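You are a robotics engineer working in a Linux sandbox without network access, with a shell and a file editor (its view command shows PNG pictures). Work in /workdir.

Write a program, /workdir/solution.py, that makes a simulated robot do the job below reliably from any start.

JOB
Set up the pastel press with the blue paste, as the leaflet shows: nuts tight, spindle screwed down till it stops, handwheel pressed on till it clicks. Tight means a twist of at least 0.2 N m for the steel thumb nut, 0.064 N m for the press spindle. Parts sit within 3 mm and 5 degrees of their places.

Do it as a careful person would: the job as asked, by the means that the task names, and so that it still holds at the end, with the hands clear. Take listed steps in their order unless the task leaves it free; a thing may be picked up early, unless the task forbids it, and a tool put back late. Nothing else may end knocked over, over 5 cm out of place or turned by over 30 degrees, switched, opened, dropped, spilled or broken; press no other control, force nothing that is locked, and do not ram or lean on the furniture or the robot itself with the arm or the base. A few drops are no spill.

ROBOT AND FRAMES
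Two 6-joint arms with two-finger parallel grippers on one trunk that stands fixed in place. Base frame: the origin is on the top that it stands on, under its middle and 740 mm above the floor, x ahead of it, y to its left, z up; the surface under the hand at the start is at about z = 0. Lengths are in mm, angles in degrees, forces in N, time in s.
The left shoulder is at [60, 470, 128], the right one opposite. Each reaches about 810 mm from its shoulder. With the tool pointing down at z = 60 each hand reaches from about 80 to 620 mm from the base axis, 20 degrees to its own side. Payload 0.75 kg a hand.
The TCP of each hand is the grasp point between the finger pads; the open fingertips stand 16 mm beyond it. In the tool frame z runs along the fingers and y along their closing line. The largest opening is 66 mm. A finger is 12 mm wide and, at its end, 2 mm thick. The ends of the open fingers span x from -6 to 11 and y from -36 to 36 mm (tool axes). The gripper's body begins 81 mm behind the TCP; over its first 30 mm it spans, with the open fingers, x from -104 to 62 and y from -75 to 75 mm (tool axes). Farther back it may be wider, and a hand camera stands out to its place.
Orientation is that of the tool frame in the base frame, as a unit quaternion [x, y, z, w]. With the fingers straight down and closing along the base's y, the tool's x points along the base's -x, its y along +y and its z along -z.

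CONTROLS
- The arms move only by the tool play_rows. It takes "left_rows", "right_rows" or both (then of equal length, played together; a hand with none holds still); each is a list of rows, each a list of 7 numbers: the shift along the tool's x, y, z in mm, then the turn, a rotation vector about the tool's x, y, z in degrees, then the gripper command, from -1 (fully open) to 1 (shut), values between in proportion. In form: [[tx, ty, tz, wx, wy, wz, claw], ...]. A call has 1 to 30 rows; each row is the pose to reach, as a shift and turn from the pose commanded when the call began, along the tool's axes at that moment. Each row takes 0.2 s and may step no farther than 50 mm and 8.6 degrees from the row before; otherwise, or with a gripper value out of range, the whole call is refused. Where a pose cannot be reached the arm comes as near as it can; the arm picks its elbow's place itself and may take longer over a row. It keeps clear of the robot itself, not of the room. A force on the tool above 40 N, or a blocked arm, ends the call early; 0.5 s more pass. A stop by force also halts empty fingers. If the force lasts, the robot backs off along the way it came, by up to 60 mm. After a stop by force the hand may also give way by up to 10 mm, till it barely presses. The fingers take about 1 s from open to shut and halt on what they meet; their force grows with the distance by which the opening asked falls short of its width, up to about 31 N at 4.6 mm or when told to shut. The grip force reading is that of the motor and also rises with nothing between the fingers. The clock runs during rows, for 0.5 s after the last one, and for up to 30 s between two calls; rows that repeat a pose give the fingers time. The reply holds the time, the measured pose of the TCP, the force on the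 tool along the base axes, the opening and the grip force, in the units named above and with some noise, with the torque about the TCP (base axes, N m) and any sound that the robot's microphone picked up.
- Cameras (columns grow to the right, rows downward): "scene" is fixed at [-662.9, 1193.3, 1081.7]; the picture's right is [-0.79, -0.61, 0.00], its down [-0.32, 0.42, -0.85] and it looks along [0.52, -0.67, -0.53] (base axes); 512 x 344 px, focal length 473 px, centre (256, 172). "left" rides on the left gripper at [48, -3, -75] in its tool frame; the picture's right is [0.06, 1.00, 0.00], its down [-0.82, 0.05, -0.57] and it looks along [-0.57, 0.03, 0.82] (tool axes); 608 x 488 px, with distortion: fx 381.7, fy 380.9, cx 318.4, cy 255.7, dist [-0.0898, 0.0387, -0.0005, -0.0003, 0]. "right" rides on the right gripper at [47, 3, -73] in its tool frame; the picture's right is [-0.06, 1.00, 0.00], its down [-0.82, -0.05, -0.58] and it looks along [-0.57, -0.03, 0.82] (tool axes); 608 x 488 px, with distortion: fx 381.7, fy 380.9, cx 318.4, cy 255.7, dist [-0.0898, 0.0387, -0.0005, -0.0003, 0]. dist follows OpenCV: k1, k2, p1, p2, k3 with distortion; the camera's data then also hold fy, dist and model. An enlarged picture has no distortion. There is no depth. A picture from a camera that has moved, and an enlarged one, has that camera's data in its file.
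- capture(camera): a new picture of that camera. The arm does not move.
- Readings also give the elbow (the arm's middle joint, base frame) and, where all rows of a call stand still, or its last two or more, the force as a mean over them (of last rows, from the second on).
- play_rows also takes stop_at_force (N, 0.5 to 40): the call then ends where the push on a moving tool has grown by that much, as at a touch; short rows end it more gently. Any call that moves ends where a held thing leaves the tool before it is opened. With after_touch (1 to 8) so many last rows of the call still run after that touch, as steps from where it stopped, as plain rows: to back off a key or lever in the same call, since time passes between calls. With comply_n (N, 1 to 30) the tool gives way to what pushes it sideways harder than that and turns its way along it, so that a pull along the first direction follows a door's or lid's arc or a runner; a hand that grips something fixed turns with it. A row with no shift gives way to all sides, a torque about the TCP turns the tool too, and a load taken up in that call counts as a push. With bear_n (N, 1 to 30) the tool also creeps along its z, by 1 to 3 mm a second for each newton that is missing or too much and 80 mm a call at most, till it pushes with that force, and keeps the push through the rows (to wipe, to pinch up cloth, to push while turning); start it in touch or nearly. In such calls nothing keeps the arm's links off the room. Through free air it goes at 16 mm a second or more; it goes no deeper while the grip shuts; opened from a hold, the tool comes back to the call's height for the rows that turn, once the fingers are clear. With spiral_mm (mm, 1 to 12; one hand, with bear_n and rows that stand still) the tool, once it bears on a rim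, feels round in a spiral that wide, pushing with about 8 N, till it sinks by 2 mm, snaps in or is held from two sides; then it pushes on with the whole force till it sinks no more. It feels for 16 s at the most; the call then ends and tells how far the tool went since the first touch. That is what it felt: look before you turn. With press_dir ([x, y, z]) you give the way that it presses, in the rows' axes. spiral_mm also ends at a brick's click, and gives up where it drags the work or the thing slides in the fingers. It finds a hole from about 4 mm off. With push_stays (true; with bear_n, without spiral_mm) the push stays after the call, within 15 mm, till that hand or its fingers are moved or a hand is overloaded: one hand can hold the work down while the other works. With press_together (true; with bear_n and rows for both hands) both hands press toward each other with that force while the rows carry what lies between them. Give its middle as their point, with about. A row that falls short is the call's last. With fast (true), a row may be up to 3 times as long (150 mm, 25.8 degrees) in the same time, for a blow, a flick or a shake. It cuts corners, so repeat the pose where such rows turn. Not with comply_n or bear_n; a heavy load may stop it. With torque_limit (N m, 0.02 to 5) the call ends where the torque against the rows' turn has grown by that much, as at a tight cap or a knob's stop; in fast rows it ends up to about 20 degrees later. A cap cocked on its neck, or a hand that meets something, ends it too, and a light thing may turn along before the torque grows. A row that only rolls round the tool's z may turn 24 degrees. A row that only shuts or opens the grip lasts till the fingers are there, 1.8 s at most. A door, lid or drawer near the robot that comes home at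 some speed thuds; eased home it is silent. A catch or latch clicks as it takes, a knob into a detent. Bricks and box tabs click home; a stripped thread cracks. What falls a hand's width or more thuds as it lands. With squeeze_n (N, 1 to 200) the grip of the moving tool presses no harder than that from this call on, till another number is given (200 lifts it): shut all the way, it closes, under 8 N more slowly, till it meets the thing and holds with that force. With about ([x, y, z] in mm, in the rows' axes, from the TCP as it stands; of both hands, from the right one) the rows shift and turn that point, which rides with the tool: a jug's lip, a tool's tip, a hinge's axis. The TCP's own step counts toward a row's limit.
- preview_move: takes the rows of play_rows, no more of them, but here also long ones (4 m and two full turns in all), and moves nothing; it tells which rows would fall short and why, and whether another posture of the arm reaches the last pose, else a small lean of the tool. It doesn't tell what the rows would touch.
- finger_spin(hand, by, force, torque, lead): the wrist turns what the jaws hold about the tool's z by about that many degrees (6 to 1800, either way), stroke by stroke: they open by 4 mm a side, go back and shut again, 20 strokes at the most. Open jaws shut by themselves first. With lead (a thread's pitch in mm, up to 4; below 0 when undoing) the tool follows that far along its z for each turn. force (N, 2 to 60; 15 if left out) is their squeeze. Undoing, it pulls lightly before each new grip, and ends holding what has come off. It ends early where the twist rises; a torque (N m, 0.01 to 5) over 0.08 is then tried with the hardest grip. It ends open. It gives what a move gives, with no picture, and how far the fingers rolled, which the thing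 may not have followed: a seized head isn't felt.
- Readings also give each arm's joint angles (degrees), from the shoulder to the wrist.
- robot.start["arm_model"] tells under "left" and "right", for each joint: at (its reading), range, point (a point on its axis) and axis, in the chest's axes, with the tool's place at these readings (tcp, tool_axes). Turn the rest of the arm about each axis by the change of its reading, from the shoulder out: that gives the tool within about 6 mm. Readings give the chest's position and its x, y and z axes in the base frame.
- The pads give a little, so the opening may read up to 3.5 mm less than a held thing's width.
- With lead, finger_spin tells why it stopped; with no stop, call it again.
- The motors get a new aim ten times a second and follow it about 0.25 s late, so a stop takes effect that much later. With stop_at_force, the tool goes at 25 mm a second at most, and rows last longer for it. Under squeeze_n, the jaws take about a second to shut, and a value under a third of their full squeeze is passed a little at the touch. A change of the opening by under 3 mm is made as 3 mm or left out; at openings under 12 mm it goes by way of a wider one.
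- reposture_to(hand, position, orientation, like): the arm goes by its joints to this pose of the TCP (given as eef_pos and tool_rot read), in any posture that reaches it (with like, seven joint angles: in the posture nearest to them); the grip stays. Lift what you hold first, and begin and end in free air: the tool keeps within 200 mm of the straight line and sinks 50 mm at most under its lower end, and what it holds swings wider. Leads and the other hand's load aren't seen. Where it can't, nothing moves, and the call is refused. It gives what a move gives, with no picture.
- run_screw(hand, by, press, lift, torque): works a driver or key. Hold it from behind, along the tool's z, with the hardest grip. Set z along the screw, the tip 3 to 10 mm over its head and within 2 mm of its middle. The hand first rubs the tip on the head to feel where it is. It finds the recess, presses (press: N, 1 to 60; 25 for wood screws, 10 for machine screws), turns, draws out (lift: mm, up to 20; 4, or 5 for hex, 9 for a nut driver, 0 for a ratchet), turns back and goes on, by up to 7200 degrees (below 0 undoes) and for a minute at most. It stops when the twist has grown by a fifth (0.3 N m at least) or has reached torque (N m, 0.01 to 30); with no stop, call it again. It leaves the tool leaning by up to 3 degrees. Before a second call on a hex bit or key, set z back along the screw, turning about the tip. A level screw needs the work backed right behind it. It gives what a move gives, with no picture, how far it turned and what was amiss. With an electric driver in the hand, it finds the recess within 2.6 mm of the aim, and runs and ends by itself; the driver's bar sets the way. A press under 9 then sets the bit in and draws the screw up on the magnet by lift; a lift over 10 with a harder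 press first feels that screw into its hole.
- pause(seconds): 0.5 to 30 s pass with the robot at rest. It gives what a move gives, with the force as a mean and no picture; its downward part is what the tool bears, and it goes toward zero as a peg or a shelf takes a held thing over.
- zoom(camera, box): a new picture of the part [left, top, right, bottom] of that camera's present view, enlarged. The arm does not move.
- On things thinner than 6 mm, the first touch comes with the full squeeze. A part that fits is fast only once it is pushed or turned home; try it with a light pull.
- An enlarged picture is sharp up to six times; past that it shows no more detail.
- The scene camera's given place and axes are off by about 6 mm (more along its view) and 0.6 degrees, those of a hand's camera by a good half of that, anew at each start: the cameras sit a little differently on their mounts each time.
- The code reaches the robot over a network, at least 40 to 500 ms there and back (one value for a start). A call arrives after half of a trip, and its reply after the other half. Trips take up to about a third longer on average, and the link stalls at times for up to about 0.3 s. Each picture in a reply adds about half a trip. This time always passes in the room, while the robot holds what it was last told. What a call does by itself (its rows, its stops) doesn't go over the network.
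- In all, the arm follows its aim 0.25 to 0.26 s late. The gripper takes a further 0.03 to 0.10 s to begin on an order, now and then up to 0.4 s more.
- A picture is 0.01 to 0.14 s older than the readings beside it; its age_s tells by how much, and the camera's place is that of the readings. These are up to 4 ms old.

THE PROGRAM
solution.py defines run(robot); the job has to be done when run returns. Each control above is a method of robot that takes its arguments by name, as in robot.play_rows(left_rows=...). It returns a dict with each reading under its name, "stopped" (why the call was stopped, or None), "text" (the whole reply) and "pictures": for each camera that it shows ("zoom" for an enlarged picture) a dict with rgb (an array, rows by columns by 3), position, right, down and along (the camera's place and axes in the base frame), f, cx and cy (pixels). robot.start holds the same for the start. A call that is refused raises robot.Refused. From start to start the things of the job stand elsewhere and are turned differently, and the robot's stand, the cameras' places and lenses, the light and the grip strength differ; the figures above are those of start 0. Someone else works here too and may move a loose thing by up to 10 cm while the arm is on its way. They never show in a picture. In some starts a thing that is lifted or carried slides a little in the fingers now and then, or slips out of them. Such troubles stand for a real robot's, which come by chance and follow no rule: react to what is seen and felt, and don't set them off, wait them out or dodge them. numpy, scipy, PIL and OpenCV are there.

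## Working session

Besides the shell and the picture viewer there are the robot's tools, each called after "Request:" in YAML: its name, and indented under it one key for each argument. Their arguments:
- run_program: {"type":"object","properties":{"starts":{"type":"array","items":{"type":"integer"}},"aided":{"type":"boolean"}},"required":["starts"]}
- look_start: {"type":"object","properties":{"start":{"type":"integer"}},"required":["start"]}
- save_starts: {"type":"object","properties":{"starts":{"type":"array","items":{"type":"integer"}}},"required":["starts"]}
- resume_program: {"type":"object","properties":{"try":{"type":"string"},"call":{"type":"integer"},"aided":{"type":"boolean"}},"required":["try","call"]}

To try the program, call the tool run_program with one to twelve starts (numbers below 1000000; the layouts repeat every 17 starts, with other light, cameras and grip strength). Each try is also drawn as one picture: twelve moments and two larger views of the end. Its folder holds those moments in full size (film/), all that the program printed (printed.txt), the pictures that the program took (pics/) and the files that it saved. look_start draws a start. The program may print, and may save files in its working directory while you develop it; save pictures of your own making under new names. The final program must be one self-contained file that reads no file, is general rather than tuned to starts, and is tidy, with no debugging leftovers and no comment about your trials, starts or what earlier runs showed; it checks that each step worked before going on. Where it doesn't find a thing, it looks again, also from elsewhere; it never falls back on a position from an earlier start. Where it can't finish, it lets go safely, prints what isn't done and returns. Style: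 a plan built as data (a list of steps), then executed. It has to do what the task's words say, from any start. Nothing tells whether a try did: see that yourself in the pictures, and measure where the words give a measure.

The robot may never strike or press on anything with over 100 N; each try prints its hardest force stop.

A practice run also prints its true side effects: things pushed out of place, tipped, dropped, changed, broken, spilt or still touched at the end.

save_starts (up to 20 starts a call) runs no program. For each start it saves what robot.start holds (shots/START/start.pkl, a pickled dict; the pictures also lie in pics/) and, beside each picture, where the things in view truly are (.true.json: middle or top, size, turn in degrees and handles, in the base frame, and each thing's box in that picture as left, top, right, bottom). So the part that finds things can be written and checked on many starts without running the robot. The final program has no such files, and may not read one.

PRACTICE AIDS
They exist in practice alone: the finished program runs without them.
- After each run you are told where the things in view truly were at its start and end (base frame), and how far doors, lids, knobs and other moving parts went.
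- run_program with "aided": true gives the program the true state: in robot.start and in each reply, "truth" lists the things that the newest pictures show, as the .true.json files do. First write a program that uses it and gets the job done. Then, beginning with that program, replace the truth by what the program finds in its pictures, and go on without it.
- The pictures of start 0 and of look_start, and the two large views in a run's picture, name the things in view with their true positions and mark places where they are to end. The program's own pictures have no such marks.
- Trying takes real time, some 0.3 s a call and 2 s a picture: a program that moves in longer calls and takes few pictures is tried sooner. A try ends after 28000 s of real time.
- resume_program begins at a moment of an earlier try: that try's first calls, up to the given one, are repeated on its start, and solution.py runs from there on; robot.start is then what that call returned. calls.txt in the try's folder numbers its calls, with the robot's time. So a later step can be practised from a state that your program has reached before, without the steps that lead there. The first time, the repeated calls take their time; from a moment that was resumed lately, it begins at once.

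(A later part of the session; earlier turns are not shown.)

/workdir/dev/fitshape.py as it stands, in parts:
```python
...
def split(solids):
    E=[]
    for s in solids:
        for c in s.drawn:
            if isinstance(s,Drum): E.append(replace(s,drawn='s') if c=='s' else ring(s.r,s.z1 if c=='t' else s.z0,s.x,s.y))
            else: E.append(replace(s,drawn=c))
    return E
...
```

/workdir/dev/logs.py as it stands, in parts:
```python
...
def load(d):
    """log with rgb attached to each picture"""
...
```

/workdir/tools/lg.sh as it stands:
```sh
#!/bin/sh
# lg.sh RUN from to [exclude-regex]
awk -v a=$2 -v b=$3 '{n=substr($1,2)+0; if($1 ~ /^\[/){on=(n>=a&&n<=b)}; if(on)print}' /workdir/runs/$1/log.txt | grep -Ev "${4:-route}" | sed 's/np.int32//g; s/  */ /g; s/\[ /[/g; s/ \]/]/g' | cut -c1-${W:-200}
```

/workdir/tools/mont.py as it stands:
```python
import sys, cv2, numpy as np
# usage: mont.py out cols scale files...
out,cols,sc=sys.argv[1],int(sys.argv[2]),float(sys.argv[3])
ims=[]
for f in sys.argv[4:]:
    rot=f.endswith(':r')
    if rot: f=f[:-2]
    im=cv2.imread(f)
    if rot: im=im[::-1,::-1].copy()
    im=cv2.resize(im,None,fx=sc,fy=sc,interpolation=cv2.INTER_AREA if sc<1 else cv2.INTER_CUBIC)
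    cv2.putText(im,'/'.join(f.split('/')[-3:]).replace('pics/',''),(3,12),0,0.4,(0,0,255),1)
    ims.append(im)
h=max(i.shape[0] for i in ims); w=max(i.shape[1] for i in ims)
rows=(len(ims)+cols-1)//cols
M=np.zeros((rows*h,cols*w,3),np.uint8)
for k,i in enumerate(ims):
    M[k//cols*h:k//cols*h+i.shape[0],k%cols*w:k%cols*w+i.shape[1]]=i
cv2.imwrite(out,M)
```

View /workdir/tmp/a.png

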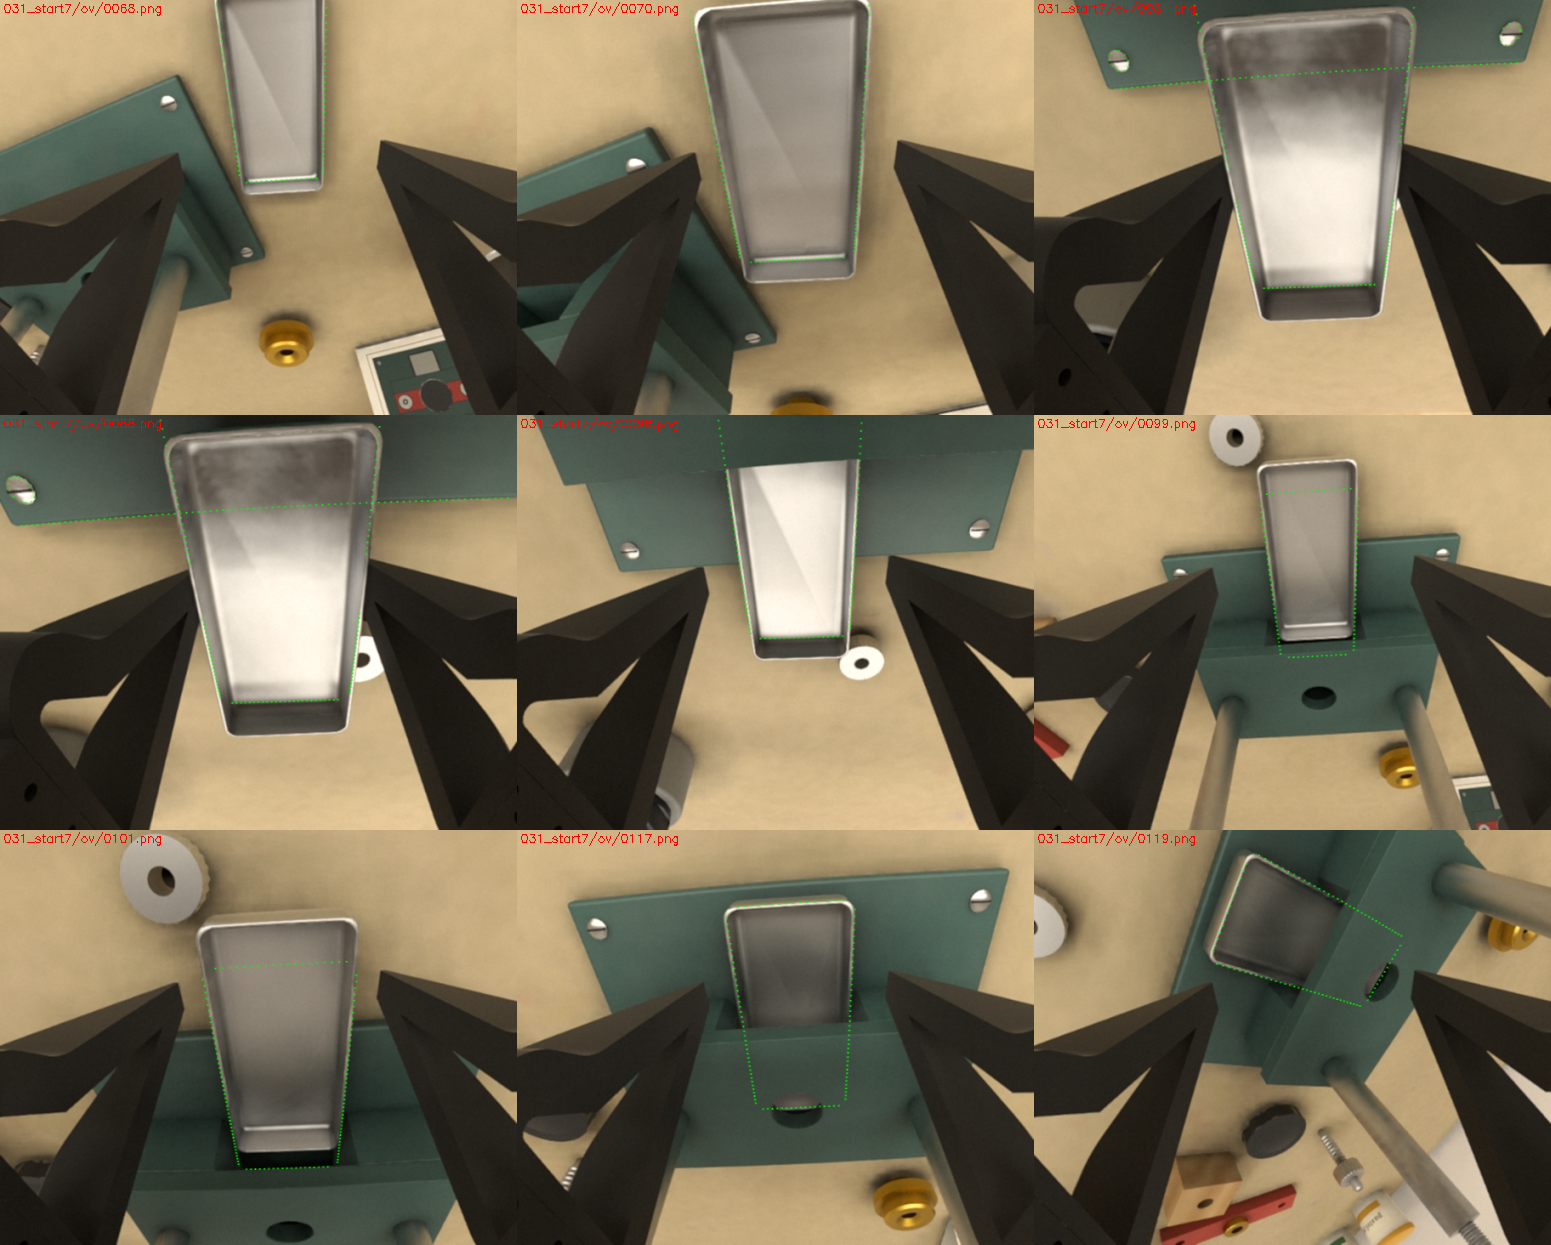

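```bash
cd /workdir && grep -n "ACTION\|TROUBLE" runs/031_start15/log.txt | tail -14 | cut -c1-100; N=$(grep -m1 TROUBLE runs/031_start15/log.txt | sed 's/\[\([0-9]*\)\].*/\1/'); W=170 sh tools/lg.sh 031_start15 $((N-30)) $((N+8)) 'route|settle'
```

```text
402:[368] TROUBLE the nut is not where it was
403:[369] ACTION deliver nut 673.8
466:[432] TROUBLE no nut is to be seen
467:[433] ACTION deliver nut 805.5
531:[497] TROUBLE no nut is to be seen
532:[498] ACTION deliver nut 934.7
596:[562] TROUBLE no nut is to be seen
597:[563] ACTION deliver nut 1074.0
661:[627] TROUBLE no nut is to be seen
662:[628] ACTION deliver nut 1208.1
705:[670] TROUBLE the nut is not where it was
706:[671] ACTION deliver nut 1292.9
761:[726] TROUBLE no nut is to be seen
762:[727] ACTION deliver nut 1398.3
[332] wind 9.26 0.24 25.3 [4.1 9.2 0.5] [0. 0.7 -0.07] 170.13
[333] wind 3.99 0.3 25.3 [5.2 8.2 0.2] [0. 0.81 0.] 170.1
[334] wind 2.5 0.35 25.3 [4.4 8.1 0.9] [-0.09 0.78 -0.02] 170.09
[338] locate nut 0.83 133 0.25 [-0.06 0.21 0.35 0.64 0.15 -0.]
[338] TRUTH nut true-believed [0.21 0.14 -0.5] at [0. -58. 177.] yaw 3.0 tilt 0 believed tilt 0.0
[339] CHECKPOINT done 7 nut 614.8
[339] ACTION deliver nut 614.8
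[339] GRIP nut right cost 29.01 lean 32.0 [102.87 -347.9 0.]
[341] sight nut 0.91 101 [-0.51 -0.19 -0.41 -0.03 0.01 -0.05]
[343] sight nut 0.99 117 [0.13 0.51 -0.45 0.03 -0.01 0.04]
[343] lower 15.07 [103.51 -342.63] [-0.3 1.1 2.]
[344] lower 7.13 [103.96 -342.83] [-0.4 1.6 2.1]
[345] lower -0.35 [104.03 -343.01] [0.4 0.2 1.5]
[346] reached [-0.55 -0.02 -0.72]
[347] gripped [-0.45 -0.36 -0.67] 25.5 33.0 [0.3 -0.5 0.6]
[351] held nut 0.84 128 [-1.22 -0.26 -0.35 0.02 -0.06 0.02]
[351] sight press 0.95 130 [-0.06 -0.29 -0.22 -0.02 0.12 0.01]
[351] hover [-4.69 -2.81 38.92 -0.29 -0.26 -0.41]
[351] TRUTH nut true-believed [0.76 0.29 -0.42] at [-4. 61. 234.] yaw -50.0 tilt 1 believed tilt 0.39
[353] held nut 0.92 128 [0.03 -0.02 -0.01 0.04 -0.01 0.03]
[353] sight press 0.95 151 [-0.16 -0.14 0.35 -0.01 0.19 0.03]
[353] hover [-0.33 -0.3 1.92 0.21 0.2 0.15]
[353] TRUTH nut true-believed [0.43 -0.1 -0.42] at [0. 58. 197.] yaw -49.0 tilt 0 believed tilt 0.29
[353] lower 12.2 [263.9 51.17] [4. 7.7 1.9]
[354] lower 4.29 [264.07 51.11] [4.1 7.3 2.]
[355] lower 1.9 [264.09 51.23] [4.3 6.2 1.1]
[356] lower 0.02 [264.07 50.75] [4.9 7.8 1.9]
[356] lowered 0.02 (0, 0) [-0.24 -0.24 0.05]
[360] locate nut 0.95 112 0.35 [-2.68 -0.16 -1.64 0.34 9.47 -0.01]
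[360] TRUTH nut true-believed [0. 0. -0.2] at [0. 58. 185.] yaw -49.0 tilt 0 believed tilt 0.0
[362] locate nut 1.0 84 0.61 [-2.78 -0.67 -2.24 -1.78 9.34 -0.01]
[362] TRUTH nut true-believed [0. 0. -0.2] at [0. 58. 185.] yaw -49.0 tilt 0 believed tilt 0.0
[362] TROUBLE the nut does not sit as it should
[363] ACTION deliver nut 657.6
[363] GRIP nut left cost 17.9 lean 10.0 [260.07 56.76 175.46]
[366] sight nut 0.62 102 [1.41 -1.41 0.57 -0. -0.01 -0.26]
[368] sight nut 0.46 168 [-0.65 0.61 2.06 -0.02 -0.02 0.01]
[368] TROUBLE the nut is not where it was
[369] ACTION deliver nut 673.8
```

```bash
cd /workdir && W=260 sh tools/lg.sh 031_start27 66 100 'route|settle'; echo; echo ---8;  W=200 sh tools/lg.sh 031_start8 66 175 'route|settle| lower '
```

```text
[66] CHECKPOINT survey 158.3
[66] ACTION deliver tray 158.3
[66] GRIP tray left cost 25.52 lean 20.0 [90.02 291.71 0.]
[68] sight tray 0.98 166 [-0.43 0.74 -0.69 0. 0. 0.32]
[70] sight tray 0.03 271 [1.91 -0.26 -0.31 -0.03 0.01 -0.11]
[70] TROUBLE the tray is not where it was
[71] ACTION deliver tray 170.4
[75] rated []
[77] rated []
[79] rated []
[81] rated []
[83] rated [('tray', 0.0, 0.33, [-65.0, -78.0]), ('tray', 0.43, 0.3, [-111.0, -84.0])]
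[85] rated [('tray', 0.0, 0.48, [-40.0, 572.0]), ('tray', 0.0, 0.34, [-60.0, 658.0]), ('tray', 0.0, 0.26, [-30.0, 608.0])]
[87] rated [('tray', 0.17, 0.4, [-170.0, 604.0]), ('tray', 0.0, 0.36, [-165.0, 638.0]), ('tray', 0.0, 0.26, [-205.0, 592.0]), ('tray', 0.05, 0.26, [-134.0, 617.0])]
[89] rated []
[91] rated [('tray', 0.18, 0.38, [370.0, -161.0]), ('tray', 0.0, 0.35, [520.0, -55.0]), ('tray', 0.0, 0.34, [558.0, -58.0]), ('tray', 0.0, 0.3, [592.0, -48.0])]
[93] rated []
[96] rated [('tray', 0.09, 0.49, [376.0, -157.0]), ('tray', 0.21, 0.46, [368.0, -191.0]), ('tray', 0.11, 0.25, [406.0, -176.0])]
[98] rated []

---8
[66] CHECKPOINT survey 136.7
[66] ACTION deliver tray 136.7
[66] GRIP tray left cost 7.11 lean 0.0 [298.76 442.29 0.]
[68] sight tray 0.97 148 [-0.97 8.38 0.69 -0.02 -0.04 -1.27]
[70] sight tray 0.86 242 [-0.06 2.73 -1.78 -0.12 0.05 0.26]
[74] reached [2.41 0.8 0.19]
[75] gripped [2.45 0.61 0.28] 50.5 32.7 [2.1 -0.5 0.2]
[79] held tray 0.92 246 [6.54 -0.24 2.51 0.15 0.25 -0.2]
[79] sight press 0.88 112 [0.4 -0.37 0.2 -0.01 0. 0.02]
[79] hover [-11.92 -1.19 38.91 -0.12 0.42 0.07]
[79] TRUTH tray true-believed [-16.36 -1.18 3.44] at [-108. 0. 66.] yaw 90.0 tilt 0 believed tilt 0.44
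[82] held tray 0.92 245 [-0.09 -0.03 0.07 0.05 -0.02 -0.01]
[82] sight press 0.96 98 [0.74 -0.07 -0.25 0. -0. 0.01]
[82] hover [0.54 0.3 0.28 -0.61 -0.14 0.07]
[82] TRUTH tray true-believed [-16.98 -0.62 3.07] at [-121. -1. 27.] yaw 90.0 tilt 1 believed tilt 0.62
[86] lowered -0.67 (0, 0) [-3.27 -3.16 -0.69]
[90] locate tray 1.0 236 0.09 [21.69 2.4 -3.48 -0. 8.45 -0.07]
[90] TRUTH tray true-believed [-20.5 -3. 0.35] at [-92. -3. 16.] yaw 90.0 tilt 8 believed tilt 0.0
[92] locate tray 0.98 192 0.22 [18.99 3.2 1.17 0.97 7.67 -0.12]
[92] TRUTH tray true-believed [-20.5 -3. 0.35] at [-92. -3. 16.] yaw 90.0 tilt 8 believed tilt 0.0
[92] TROUBLE the tray does not sit as it should
[93] ACTION deliver tray 186.1
[93] GRIP tray right cost 50.15 lean 10.0 [170.76 43.72 9.17]
[97] sight tray 0.99 153 [-0.85 0.01 -0.29 0.03 -0.07 -0.05]
[99] sight tray 0.93 219 [0.62 -0.44 -0.8 0.08 -0.2 -0.11]
[105] reached [1.47 0.44 -1.28]
[106] gripped [1.56 -1.12 -0.95] 50.2 32.1 [1.3 1.1 -0.7]
[109] held tray 0.36 222 [3.32 0.43 12.32 0.11 5.84 -0.05]
[109] held tray 0.9 325 [-1.54 0.03 4.54 -0.62 29.7 0.35]
[109] TROUBLE the tray has swung in the fingers
[110] ACTION deliver tray 223.4
[112] held tray 0.78 322 [0.35 -0.36 0.69 0.68 0.12 0.1]
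[112] sight press 0.92 325 [0.02 -0.09 0.35 0.05 -0.04 -0.1]
[112] hover [-6.26 -1.28 41.26 -0.47 0.21 -0.07]
[112] TRUTH tray true-believed [-0.27 0.21 0.09] at [-110. -1. 65.] yaw 90.0 tilt 0 believed tilt 0.51
[113] ! cut short chest axes: [[1.0, 0.0, 0.0], [0.0, 1.0, 0.0], [0.0, 0.0, 1.0]]
[113] TROUBLE the right hand was stopped on its way
[114] anchored True
[115] ACTION deliver tray 231.4
[117] held tray 0.82 323 [-0.01 0.02 -0.05 0.06 0.02 -0.01]
[117] sight press 0.91 332 [-0.1 0.09 0.26 0.03 -0.04 -0.11]
[117] hover [-4.15 -1.36 41.13 -0.21 0.15 -0.18]
[117] TRUTH tray true-believed [-0.37 0.34 0.22] at [-108. -1. 65.] yaw 90.0 tilt 0 believed tilt 0.25
[118] ! cut short chest axes: [[1.0, 0.0, 0.0], [0.0, 1.0, 0.0], [0.0, 0.0, 1.0]]
[118] TROUBLE the right hand was stopped on its way
[119] anchored True
[120] ACTION deliver tray 238.0
[129] GRIP tray left cost 6.45 lean 0.0 [102.7 225.05 0.]
[133] sight tray 0.97 160 [0.74 0.43 0.13 -0.01 0.01 0.16]
[135] sight tray 0.94 252 [0.41 -0.61 -0.93 -0.23 -0.02 0.04]
[139] reached [-0.36 1.25 0.57]
[140] gripped [-0.26 1.68 0.76] 50.5 33.3 [-0.5 -0.6 -0.1]
[143] held tray 0.92 265 [-0.18 -0.26 -0.53 -0.06 -0.06 -0.23]
[143] sight press 0.91 279 [0.75 0.11 0.22 -0.02 -0.04 0.04]
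[143] hover [2.47 2.64 41.59 0.3 -0.18 0.36]
[143] TRUTH tray true-believed [0.05 0.4 -0.24] at [-101. 3. 65.] yaw -90.0 tilt 0 believed tilt 0.35
[147] held tray 0.94 264 [0.58 0.02 0.29 0.05 -0.42 0.06]
[147] sight press 0.81 75 [0.42 0.33 -0.01 0.13 0.09 -0.07]
[147] hover [-0.12 -0.26 -0.83 0.01 -0.37 0.08]
[147] TRUTH tray true-believed [-0.33 0.26 0.18] at [-104. 0. 23.] yaw -90.0 tilt 0 believed tilt 0.37
[150] lowered 0.34 (0, 0) [0.64 -1.91 0.34]
[154] locate tray 1.0 130 1.41 [0.08 -1.85 0.05 0.15 -0.86 0.54]
[154] TRUTH tray true-believed [1.5 -2. 0.35] at [-70. -2. 16.] yaw -89.0 tilt 0 believed tilt 0.0
[156] locate tray 1.0 139 0.22 [1.5 -1.92 0.29 -0.1 -0.32 0.59]
[156] TRUTH tray true-believed [1.5 -2. 0.35] at [-70. -2. 16.] yaw -89.0 tilt 0 believed tilt 0.0
[156] ACTION slide_home tray 312.0
[156] GRIP tray left cost 41.16 lean 0.0 [191.21 44.91 8.]
[158] sight tray 1.0 131 [-0.39 -0.07 0.8 -0. -0.02 0.03]
[160] sight tray 0.97 189 [0.32 0.21 0.12 -0.02 -0.14 0.05]
[165] reached [-1.17 0.26 -0.22]
[166] gripped [-1.34 0.34 -0.13] 50.5 32.4 [0.2 -1. -0.6]
[167] slide [-3.36 -0.45 -0.08] [-2.1 3.8 0.5]
[168] slide [-1.11 -0.76 -0.02] [-3. 3.7 0.2]
[169] slide [0.95 -1.04 0.02] [-3.6 5.1 0.]
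[170] slide [1.02 -1.34 -0.18] [-5. 4.2 0.7]
[171] slide [0.96 -1.57 -0.23] [-6.7 5.9 0.9]
[172] slide [0.9 -1.59 -0.39] [-7.6 8.8 2.7]
```

```bash
cd /workdir && rm -f tmp/a.png; P=runs/031_start27/pics; python3 tools/mont.py tmp/a.png 3 0.8 $(ls $P/*.png | awk -F/ '{n=$NF+0; if(n>66&&n<=92)print}' | head -7) runs/031_start15/ov/036[02].png; ls runs/031_start27/film
```

```text
00_0s.png
01_39s.png
02_88s.png
03_136s.png
04_226s.png
05_325s.png
06_506s.png
07_701s.png
08_869s.png
09_1022s.png
10_1259s.png
11_1447s.png
```

View /workdir/tmp/a.png

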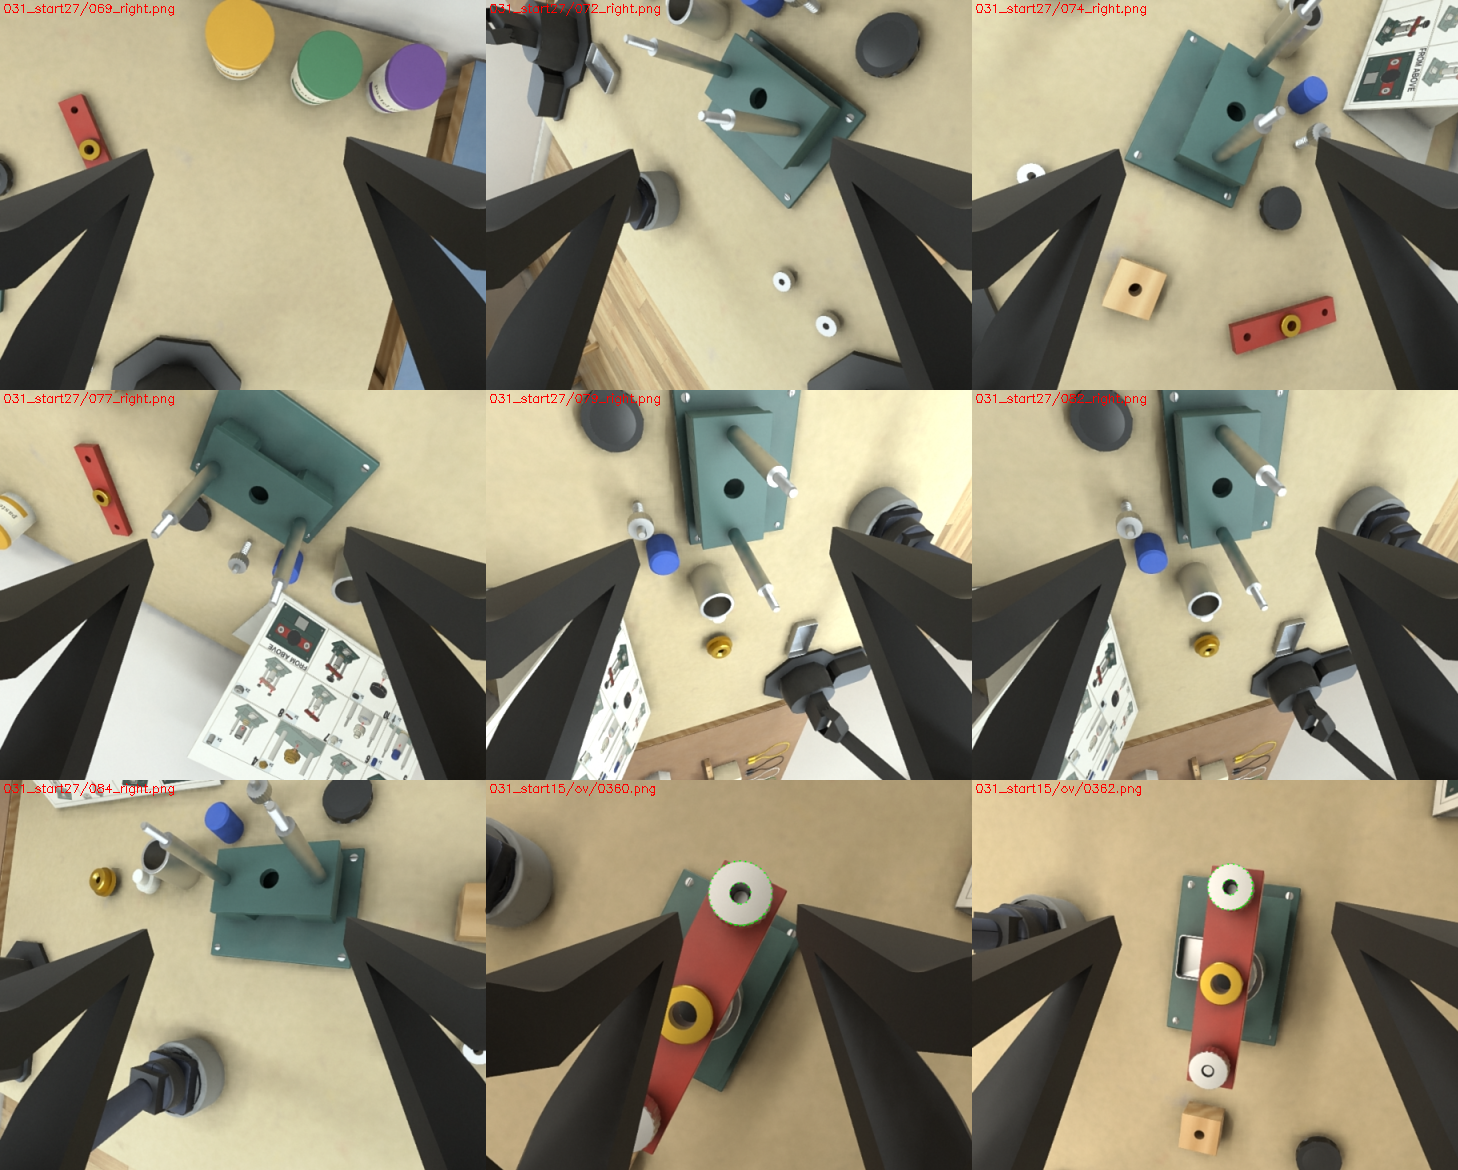

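View /workdir/runs/031_start27/film.png

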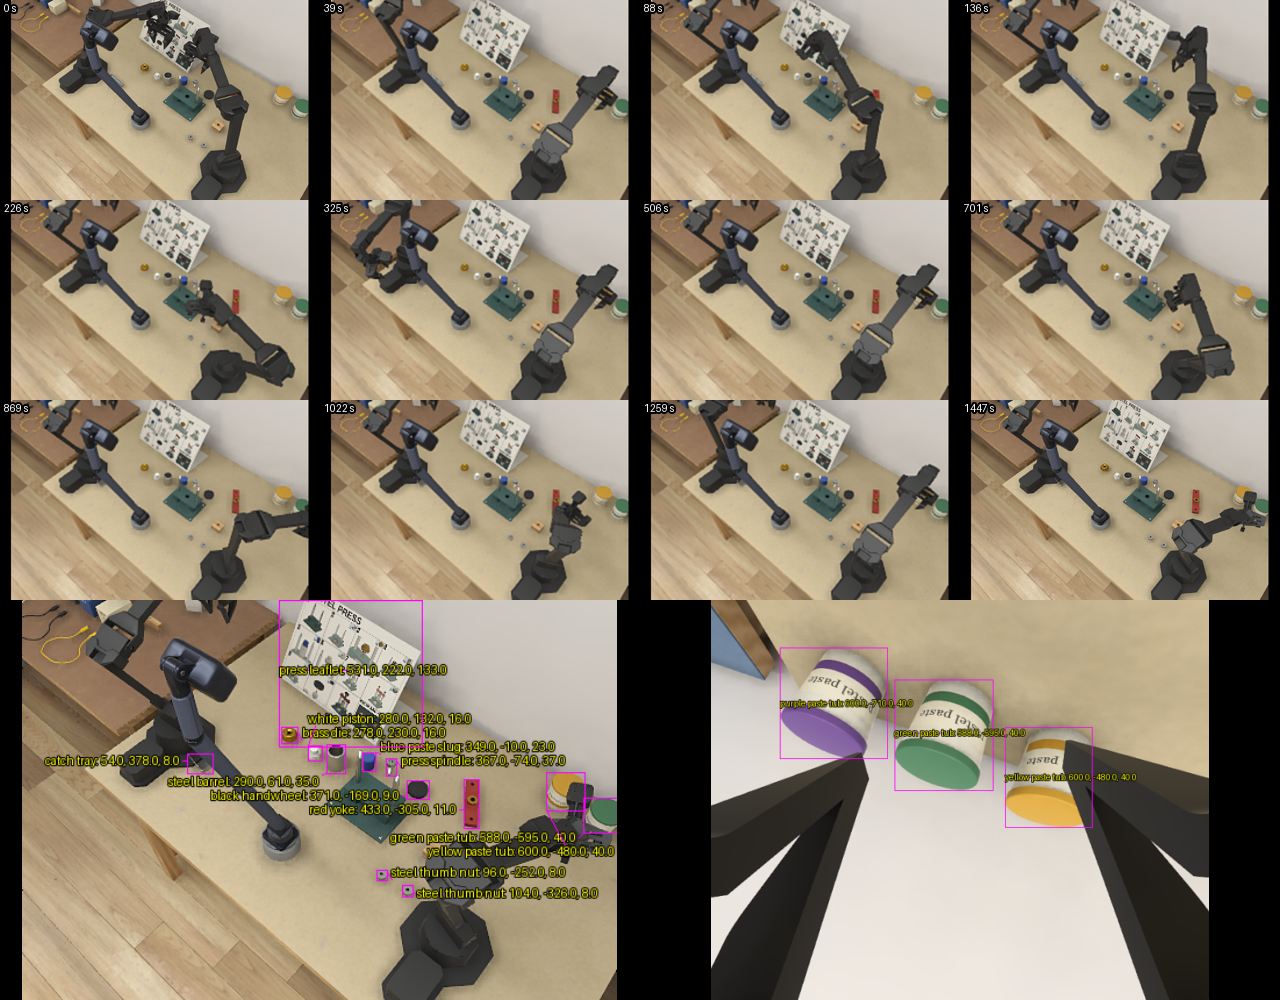

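```bash
cd /workdir && for s in 23 6 7 8 9 13 15 16 20 29 17; do echo "== $s"; grep -A14 STROKE runs/031_start$s/log.txt | grep -E "STROKE|wind" | awk '/STROKE/{n=0; printf "%s\n",$0} /wind/{if(n++<2)print}' | sed 's/  */ /g' | cut -c1-110 | paste - - - | cut -c1-250; done; python3 - <<'E'
import pickle
L=pickle.load(open('/workdir/runs/031_start8/log.pkl','rb'))
print(L[113][2]['text'][:900]); print(L[112][2]['right_joint angles'] if 'right_joint angles' in L[112][2] else L[111][2]['right_joint angles'])
E
```

```text
== 23
[282] STROKE left 170 10.0	[290] wind 170 0.0 25.3 [-6.5 8.2 -0.1] [ 0.86 0.83 -1.52] 177.7	[294] wind 170 0.03 25.9 [-6. 8.2 0. ] [0.46 0.65 0.15] 177.11
[377] STROKE left 310 0.0	[386] wind 310 0.02 25.5 [-3.1 1.6 -0.5] [ 0.11 0.19 -1.36] 177.7	[390] wind 310 0.05 25.2 [ 0.7 -1.8 1.1] [ 0.46 -0.16 -0.9 ] 176.62
[454] STROKE left 260 0.0	[466] wind 260 0.01 26.8 [-0.6 -1.3 -0.6] [ 0.78 0.08 -0.93] 159.5	[470] wind 260 0.03 26.8 [-0.4 -0.3 0.2] [ 0.33 -0.02 -0.54] 158.24
== 6
[277] STROKE left 170 10.0	[287] wind 170 -0.0 25.3 [-5. 6.2 -4. ] [0.14 0.3 0.83] 177.7	[291] wind 170 0.05 25.8 [-4.8 6. 0.6] [-0.01 0.16 1.86] 177.11
[394] STROKE left 310 0.0	[405] wind 310 0.06 25.3 [ 3.8 -2.2 0.5] [ 0.34 -0.23 -1.35] 177.7	[409] wind 310 0.04 25.3 [0. 1.1 1.3] [-0.7 0.05 -1.17] 176.62
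[478] STROKE left 260 0.0	[490] wind 260 0.0 27.0 [ 1.4 -2.6 -0.7] [ 0.21 -0.4 2.67] 159.5	
== 7
[280] STROKE right 310 0.0	[292] wind 310 0.02 25.2 [-2. -4.1 0.4] [ 0.01 -0.83 -0.6 ] 177.7	[296] wind 310 0.0 25.9 [ 1.1 1. -0.1] [0.28 0.25 0.3 ] 176.62
[362] STROKE right 320 0.0	[372] wind 320 0.03 25.2 [-0.2 -3. -1.8] [ 0.74 3.35 -1.2 ] 177.7	[376] wind 320 0.04 25.2 [ 0.3 -0.8 5.5] [ 0.57 3.36 -0. ] 176.59
[456] STROKE right 320 0.0		
== 8
[344] STROKE left 260 0.0	[354] wind 260 0.01 25.1 [ 1.7 -3. 6.6] [ 1.67 -0.07 0.7 ] 177.7	[358] wind 260 0.03 25.7 [-0.4 1.1 -1.4] [ 1.11 0.06 -0.07] 176.8
[434] STROKE left 310 0.0	[446] wind 310 0.01 25.4 [ 3. -3.5 -0.4] [ 2.59 -1.56 -1.05] 177.7	[450] wind 310 0.01 25.1 [ 1.9 -1.9 0.3] [ 2.16 -1.38 -0.92] 176.62
== 9
[275] STROKE right 260 0.0	[286] wind 260 0.03 25.4 [ 2. 3.2 -0.6] [-0.13 0.65 -0.72] 177.7	[290] wind 260 0.02 25.1 [ 2.6 5. -1.7] [-0.39 1.56 -0.59] 176.8
[366] STROKE left 160 10.0	[381] wind 160 0.04 25.4 [-7.1 11.4 0.4] [ 0.08 -0.12 3.91] 177.7	[486] STROKE right 260 0.0
[498] wind 260 0.02 26.7 [2.9 6.8 6.4] [ 0.3 -0.03 0.09] 159.5	[502] wind 260 0.01 26.7 [2.6 2.4 2.6] [ 0.62 -0.54 0.63] 158.24	
== 13
[271] STROKE right 260 0.0	[281] wind 260 0.03 25.3 [-0.1 -1. 1.8] [ 0.2 -0.95 -0.6 ] 177.7	[285] wind 260 0.03 25.6 [2.5 4.3 5.9] [-0.05 0.32 -0.29] 176.8
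[357] STROKE left 160 10.0	[368] wind 160 0.04 25.3 [-6. 8.4 0.1] [ 0.06 -0.01 -0.38] 177.7	[372] wind 160 -0.02 25.8 [-7. 10. -4.7] [-0.17 0.07 -0.62] 177.14
[460] STROKE right 260 0.0	[471] wind 260 0.03 26.7 [4.9 6.4 2.8] [ 0.87 -0.95 -2.21] 159.5	[475] wind 260 0.01 26.8 [2.2 1.3 1.2] [ 0.79 -1. -2.3 ] 158.24
== 15
[282] STROKE right 270 0.0	[293] wind 270 0.01 25.8 [1.8 2.3 2.1] [ 0.35 -0.66 -1.34] 177.7	[297] wind 270 0.04 25.6 [2.1 4.1 4.6] [ 0.21 -0.32 -0.97] 176.76
== 16
[303] STROKE right 260 0.0	[314] wind 260 0.02 25.2 [1. 1.6 0.8] [-0.55 0.75 -0.74] 177.7	[318] wind 260 0.06 25.4 [ 0.9 4.7 -0.4] [-0.97 2.2 -0.2 ] 176.8
[384] STROKE left 170 10.0	[395] wind 170 0.02 25.8 [-6.4 9.3 0.5] [-0.34 -0.12 -0.38] 177.7	[399] wind 170 0.02 25.6 [-5.8 4.9 -0.3] [-0.71 -0.25 -0.39] 177.11
[488] STROKE right 260 0.0	[499] wind 260 0.04 26.9 [1.1 2. 2.1] [ 0.19 -0.67 -1.32] 159.5	[503] wind 260 -0.03 26.7 [ 0. -0.6 3. ] [ 0.31 -0.85 -1.35] 158.24
== 20
[275] STROKE right 310 0.0	[285] wind 310 0.05 25.3 [-0.4 -0.7 -0.1] [ 0.22 -0.54 -0.86] 177.7	[289] wind 310 0.05 25.8 [-0.3 -2.2 1.2] [ 0.02 -1.02 -0.12] 176.62
[347] STROKE left 170 10.0	[358] wind 170 0.06 25.3 [-5.1 7.6 -0.5] [-0.58 -0.38 -1.47] 177.7	[362] wind 170 0.05 25.8 [-5.4 8.8 -3.9] [0.05 0.42 2.47] 177.11
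[466] STROKE right 260 0.0	[478] wind 260 0.02 27.0 [ 0.8 0.8 -4.1] [-0.01 0.66 2.46] 159.5	
== 29
[291] STROKE right 260 0.0	[303] wind 260 0.02 25.4 [3.5 4.6 4.9] [ 0.35 -0.05 -2.95] 177.7	[307] wind 260 0.07 25.7 [3.6 3.2 4.9] [ 0.27 -0.59 -2.68] 176.8
[390] STROKE left 260 0.0	[403] wind 260 0.02 25.7 [-2.3 1.2 3.5] [-0.57 -0.4 0.7 ] 177.7	[407] wind 260 0.03 25.4 [ 0.5 -3.2 -1.1] [ 0.95 -0.55 -1.35] 176.8
[488] STROKE right 120 32.0	[500] wind 120 -0.0 26.9 [-0.2 -7.5 -3.7] [ 1.78 -1.41 -1.92] 159.5	[504] wind 120 -0.05 26.9 [-1.6 -8.1 -0.8] [ 2.64 -1.04 -0.25] 158.92
== 17
[295] STROKE right 320 0.0	[305] wind 320 0.03 25.8 [ 0.2 2.2 -0.3] [ 0.17 -0.36 -1.09] 177.7	[309] wind 320 0.02 25.2 [1.5 5.1 2.2] [ 0.12 0.05 -0.72] 176.59
[374] STROKE right 260 0.0	[385] wind 260 0.02 25.2 [ 1.9 0.4 -0.4] [-0.29 0.58 0.9 ] 177.7	[389] wind 260 0.02 25.8 [3.2 2.4 5.8] [ 0.19 -0.37 1.62] 176.8
[479] STROKE right 260 0.0	[490] wind 260 0.01 26.7 [2.1 1.6 2.8] [ 1.19 -1.04 -1.53] 159.5	[494] wind 260 0.05 26.7 [0.8 0.1 0.2] [ 1.4 -1.42 -1. ] 158.24
clock: 228.8
left_eef_pos: [283.5, 470.1, 327.7]
left_tool_rot: [0.002, 0.999, 0.0, 0.044]
left_force: [1.3, -0.1, 0.3]
left_wrist_torque: [-0.03, 0.01, 0.01]
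left_width: 66.0
left_finger_force: 0.1
left_joint angles: [0.0, -25.6, 0.0, 95.7, 0.0, 105.0, -0.3]
left_elbow: [-15.9, 469.9, 423.9]
right_eef_pos: [135.2, 59.7, 83.8]
right_tool_rot: [-0.038, 0.938, 0.013, 0.344]
right_force: [-0.4, 1.3, 1.1]
right_wrist_torque: [-0.09, 0.01, -0.04]
right_width: 50.2
right_finger_force: 32.5
right_joint angles: [95.9, 39.1, 0.0, 67.7, -41.3, 78.3, 101.9]
right_elbow: [35.9, -236.0, 323.0]
right hand out of reach, approached as far as the arm can: row 2 (row 2: the arm would meet the robot's body; short by 6.0 mm and 0.0 degrees)
right joints allow a turn about the tool's z of: [70.0, -10.0]
chest position: [0.0, 0.1, 128.1]
chest axes: [[1.0, 0.0, 0.0], [0.0, 1.0, 0.0], [0.0, 0.0, 1.0]]
[95.9, 38.8, 0.0, 67.6, -41.3, 78.6, 101.7]
```

```bash
cd /workdir && python3 - <<'E'
import re,glob
for d in sorted(glob.glob('runs/031_start*')):
    cur=None
    for l in open(d+'/log.txt'):
        if 'STROKE' in l: cur=[d[9:],' '.join(l.split()[2:])]; ws=[]
        if 'wind' in l and cur: p=l.split(); ws.append((float(p[2]),float(p[3]),float(p[-1])))
        if ('CHECKPOINT' in l or 'TROUBLE' in l) and cur:
            print(*cur,len(ws),'z',ws and ws[-1][2],' '.join('%d:%.2f'%w[:2] for w in ws[-7:])); cur=None
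E
```

```text
start13 right 260 0.0 23 z 169.94 12:0.01 15:0.06 13:0.22 4:0.11 10:0.18 7:0.31 2:0.32
start13 left 160 10.0 23 z 170.1 15:0.03 14:0.07 12:0.06 13:0.04 13:0.14 9:0.25 3:0.35
start13 right 260 0.0 39 z 148.89 8:0.09 4:0.12 2:0.09 4:0.06 5:0.10 3:0.16 2:0.18
start15 right 270 0.0 18 z 170.09 14:0.06 12:0.08 11:0.08 12:0.14 9:0.24 3:0.30 2:0.35
start16 right 260 0.0 18 z 170.1 13:0.05 13:0.06 13:0.01 15:0.05 13:0.07 12:0.17 7:0.33
start16 left 170 10.0 24 z 170.04 15:0.03 14:0.00 15:0.06 12:0.17 7:0.27 2:0.23 4:0.35
start16 right 260 0.0 34 z 148.82 6:0.07 5:0.10 3:0.14 2:0.14 2:0.13 2:0.11 3:0.29
start17 right 320 0.0 20 z 170.02 14:0.11 10:0.23 4:0.29 2:0.21 5:0.20 5:0.03 14:0.32
start17 right 260 0.0 27 z 169.75 13:0.03 14:0.13 9:0.19 6:0.18 6:0.12 10:0.27 2:0.31
start17 right 260 0.0 32 z 148.93 7:0.05 5:0.07 5:0.07 4:0.15 2:0.12 2:0.13 2:0.16
start20 right 310 0.0 15 z 170.12 10:0.05 14:0.04 14:0.07 13:0.04 14:0.10 11:0.19 7:0.36
start20 left 170 10.0 25 z 170.06 15:0.13 8:0.22 4:0.22 4:0.22 3:0.14 7:0.10 9:0.32
start20 right 260 0.0 66 z 147.65 7:0.05 6:0.04 6:-0.01 9:0.08 4:0.05 6:0.12 2:0.18
start23 left 170 10.0 23 z 170.04 17:-0.01 17:0.04 14:0.14 9:0.19 7:0.11 11:0.22 5:0.34
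start23 left 310 0.0 17 z 170.06 13:0.07 12:0.04 14:0.04 14:0.01 15:0.26 3:0.30 2:0.31
start23 left 260 0.0 36 z 148.71 5:0.09 4:0.07 5:0.12 2:0.10 3:0.17 2:0.11 3:0.25
start29 right 260 0.0 22 z 169.95 14:0.03 14:0.03 14:0.10 10:0.17 7:0.26 2:0.30 2:0.37
start29 left 260 0.0 29 z 169.63 14:0.02 15:0.02 14:0.09 11:0.28 2:0.25 3:0.29 2:0.32
start29 right 120 32.0 32 z 149.29 2:-0.01 6:0.02 4:0.02 4:0.09 2:0.02 4:0.09 2:0.11
start6 left 170 10.0 37 z 169.47 14:-0.03 17:0.16 8:0.10 11:0.27 2:0.24 4:0.32 2:0.35
start6 left 310 0.0 18 z 170.0 13:0.05 14:0.05 14:0.03 15:0.10 11:0.17 7:0.28 2:0.34
start6 left 260 0.0 98 z 146.45 6:0.10 4:0.07 5:0.11 3:0.13 2:0.15 2:0.16 2:0.49
start7 right 310 0.0 17 z 170.05 13:0.03 14:0.02 14:0.05 13:0.07 12:0.15 8:0.32 2:0.41
start7 right 320 0.0 19 z 169.93 14:0.00 16:0.02 15:0.03 14:0.07 12:0.17 7:0.30 2:0.33
start7 right 320 0.0 25 z 149.01 7:-0.02 9:0.00 8:0.03 7:0.05 6:0.09 4:0.16 2:0.15
start8 left 260 0.0 22 z 169.94 11:0.05 13:0.03 14:0.04 14:0.13 9:0.27 2:0.28 2:0.33
start8 left 310 0.0 17 z 170.09 12:0.03 14:0.01 14:0.01 14:0.19 5:0.24 3:0.24 3:0.31
start9 right 260 0.0 29 z 169.64 13:0.01 15:0.05 13:0.10 11:0.23 4:0.15 8:0.14 9:0.36
start9 left 160 10.0 25 z 170.03 17:0.01 15:0.06 13:0.11 10:0.17 7:0.26 3:0.27 3:0.34
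start9 right 260 0.0 35 z 148.76 7:0.10 4:0.11 3:0.09 4:0.13 2:0.15 2:0.13 2:0.39
```

```bash
cd /workdir && python3 - <<'E'
import re,glob
for d in sorted(glob.glob('runs/031_start*')):
    cur=None
    for l in open(d+'/log.txt'):
        if 'ACTION screw_down spindle' in l: cur=[d[9:]]; ws=[]
        if 'wind' in l and cur: p=l.split(); ws.append((float(p[2]),float(p[3]),float(p[-1])))
        if ('CHECKPOINT' in l or 'TROUBLE' in l) and cur:
            print(*cur,len(ws),' '.join('%d:%d'%(w[0],round(w[1]*100)) for w in ws[-45:])); cur=None
E
W=150 sh tools/lg.sh 031_start29 560 590 'route|settle'; W=150 sh tools/lg.sh 031_start6 478 510 'route|settle'
```

```text
start13 39 260:3 260:1 260:6 260:0 260:1 260:2 260:2 220:-2 5:10 3:4 6:6 5:8 4:7 4:4 6:7 5:12 2:11 3:6 5:10 3:10 3:6 5:12 2:7 5:5 6:9 4:8 4:5 5:11 3:6 5:8 4:2 7:1 8:9 4:12 2:9 4:6 5:10 3:16 2:18
start16 34 260:4 260:-3 260:4 260:2 260:3 260:2 260:3 220:1 5:1 8:8 4:3 7:2 8:8 4:5 6:3 7:3 7:3 7:3 7:10 4:3 7:6 6:2 8:1 8:2 8:5 6:4 6:5 6:7 5:10 3:14 2:14 2:13 2:11 3:29
start17 32 260:1 260:5 260:1 260:2 260:2 260:-1 260:1 220:6 5:3 7:5 6:5 5:3 7:5 6:7 5:1 7:8 4:3 6:9 4:2 7:5 5:6 5:5 5:-3 9:9 4:1 7:5 5:7 5:7 4:15 2:12 2:13 2:16
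start20 66 6:6 5:3 7:2 7:3 7:3 7:7 5:4 6:8 4:8 4:3 7:0 8:3 7:3 7:1 8:0 8:0 8:5 6:3 7:5 6:5 6:1 8:3 7:4 6:0 5:3 7:2 7:3 7:4 6:3 7:4 6:2 7:6 5:2 7:2 7:5 6:5 6:3 7:2 7:5 6:4 6:-1 9:8 4:5 6:12 2:18
start23 36 260:1 260:3 260:4 260:-1 260:1 260:6 260:0 220:3 5:1 8:3 7:1 8:3 7:1 8:2 8:0 9:2 8:2 8:6 6:5 6:4 7:5 6:3 7:4 6:1 8:4 6:5 6:5 6:3 7:8 5:9 4:7 5:12 2:10 3:17 2:11 3:25
start29 32 120:0 120:-5 120:13 120:-6 120:-11 120:-3 120:-10 120:-14 120:2 120:-8 120:-12 120:10 120:-3 120:-13 120:-15 120:1 120:5 5:4 3:-1 5:11 2:-4 7:10 2:0 5:9 2:7 2:-1 6:2 4:2 4:9 2:2 4:9 2:11
start6 98 5:5 6:4 7:5 6:4 7:4 7:6 6:3 7:2 8:2 8:2 8:3 7:4 7:4 7:4 7:2 7:1 8:1 8:1 8:3 7:0 9:7 5:3 7:4 7:2 5:2 8:3 7:2 8:5 6:2 8:3 7:4 7:3 7:2 7:3 7:6 5:4 7:5 6:6 6:10 4:7 5:11 3:13 2:15 2:16 2:49
start7 25 320:-2 320:2 320:0 320:4 320:2 320:1 120:6 5:3 7:-2 9:4 6:2 7:5 6:4 6:4 6:4 6:7 5:3 6:3 7:-2 9:0 8:3 7:5 6:9 4:16 2:15
start9 35 260:2 260:1 260:3 260:3 260:4 260:2 260:1 220:5 5:6 5:5 6:5 6:0 9:3 7:4 6:2 8:6 5:4 7:6 6:2 8:3 7:3 7:5 6:0 9:2 8:0 8:4 6:3 7:3 7:10 4:11 3:9 4:13 2:15 2:13 2:39
[560] wind 120 0.01 26.5 [-0.7 -7.6 -0.4] [2.67 -1.01 -0.46] 150.75
[564] wind 120.0 0.05 26.5 [-2.6 -9.6 -1.1] [2.36 -0.93 0.08] 150.17
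[568] wind 5 0.04 26.9 [5.8 7.2 1.5] [-0.26 0.86 -0.7] 149.58
[569] wind 3.48 -0.01 26.9 [6.4 6.8 1.1] [-0.27 0.8 -0.66] 149.56
[570] wind 5.96 0.11 26.9 [6.6 9.1 -0.5] [0.04 1.13 -0.55] 149.54
[571] wind 2.5 -0.04 26.9 [7.7 9.3 -0.6] [0.18 1.03 -0.61] 149.51
[572] wind 7.44 0.1 26.9 [6.6 8.7 1.] [0.56 1.07 -0.66] 149.5
[573] wind 2.5 0.0 26.9 [6.7 7.9 0.9] [0.6 1.03 -0.57] 149.46
[574] wind 5.53 0.09 26.9 [7. 8.6 0.2] [0.88 1.04 -0.59] 149.45
[575] wind 2.5 0.07 26.9 [6.6 8.2 -0.6] [0.8 1.06 -0.51] 149.43
[576] wind 2.5 -0.01 26.9 [8.6 9.6 0.2] [1.12 1.09 -0.68] 149.41
[577] wind 6.2 0.02 26.9 [6.9 6.6 -0.8] [1.36 1.15 -0.71] 149.4
[578] wind 4.88 0.02 26.9 [7.1 7.4 -0.2] [1.52 1.01 -0.78] 149.37
[579] wind 4.6 0.09 26.9 [6.1 8.1 0.3] [1.65 0.84 -0.66] 149.35
[580] wind 2.5 0.02 26.9 [6.8 8.2 -0.1] [1.71 0.9 -0.68] 149.33
[581] wind 4.74 0.09 26.9 [6.6 7.9 0.5] [1.86 0.81 -0.55] 149.31
[582] wind 2.5 0.11 26.9 [5.8 8.6 -0.4] [1.9 0.73 -0.5] 149.29
[586] locate spindle 0.76 154 0.43 [0.42 1.05 1.31 -0.01 -0.24 0.]
[586] TRUTH spindle true-believed [0.2 -0.51 0.65] at [-1. 0. 186.] yaw 163.0 tilt 0 believed tilt 0.0
[587] CHECKPOINT done 9 spindle 1169.0
[587] ACTION deliver handwheel 1169.0
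[587] GRIP handwheel right cost 18.19 lean 20.0 [432.13 -282.86 0.]
[589] sight handwheel 0.9 182 [0.27 -0.42 0.04 -0.01 0. 0.37]
[478] locate spindle 0.89 126 0.31 [-0.68 0.23 0.12 0.24 0.47 -0.]
[478] TRUTH spindle true-believed [-0.05 -0.51 0.15] at [0. -1. 196.] yaw 106.0 tilt 0 believed tilt 0.0
[478] ACTION screw_down spindle 1106.3
[478] STROKE left 260 0.0
[481] sight spindle 0.87 102 [-0.12 -0.66 -0.02 0.05 -0.01 -0.04]
[483] sight spindle 0.82 137 [-0.08 -0.34 0.06 0. -0.01 0.05]
[483] lower 21.93 [362.18 105.68] [4.7 -6.3 2.8]
[484] lower 16.17 [360.9 106.32] [4.3 -6.2 3.5]
[485] lower 8.03 [360.98 105.62] [4.9 -6. 2.1]
[486] lower 1.92 [360.96 105.6] [4.9 -6.2 1.3]
[487] lower 0.07 [360.54 105.7] [3.3 -5.4 2.5]
[490] wind 260 0.0 27.0 [1.4 -2.6 -0.7] [0.21 -0.4 2.67] 159.5
[497] sight spindle 0.86 104 [0.14 -0.16 0.87 0.04 -0.02 -0.01]
[499] sight spindle 0.77 139 [-0.1 -0.53 0.89 -0. -0.02 0.07]
[499] lower 22.44 [362.49 105.37] [5.7 -6.2 3.4]
[500] lower 15.76 [361.93 105.38] [4.5 -5.1 2.2]
[501] lower 8.05 [361.99 105.23] [3.9 -6.1 2.6]
[502] lower 1.37 [361.69 105.69] [4.8 -6.2 3.6]
[503] lower 0.92 [361.77 105.27] [4.6 -5.2 2.]
[504] lower -1.84 [361.64 105.58] [4.8 -5.7 2.3]
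[507] wind 260 -0.03 26.8 [1.9 -3.4 2.3] [-0.33 -0.18 -2.31] 158.24
```

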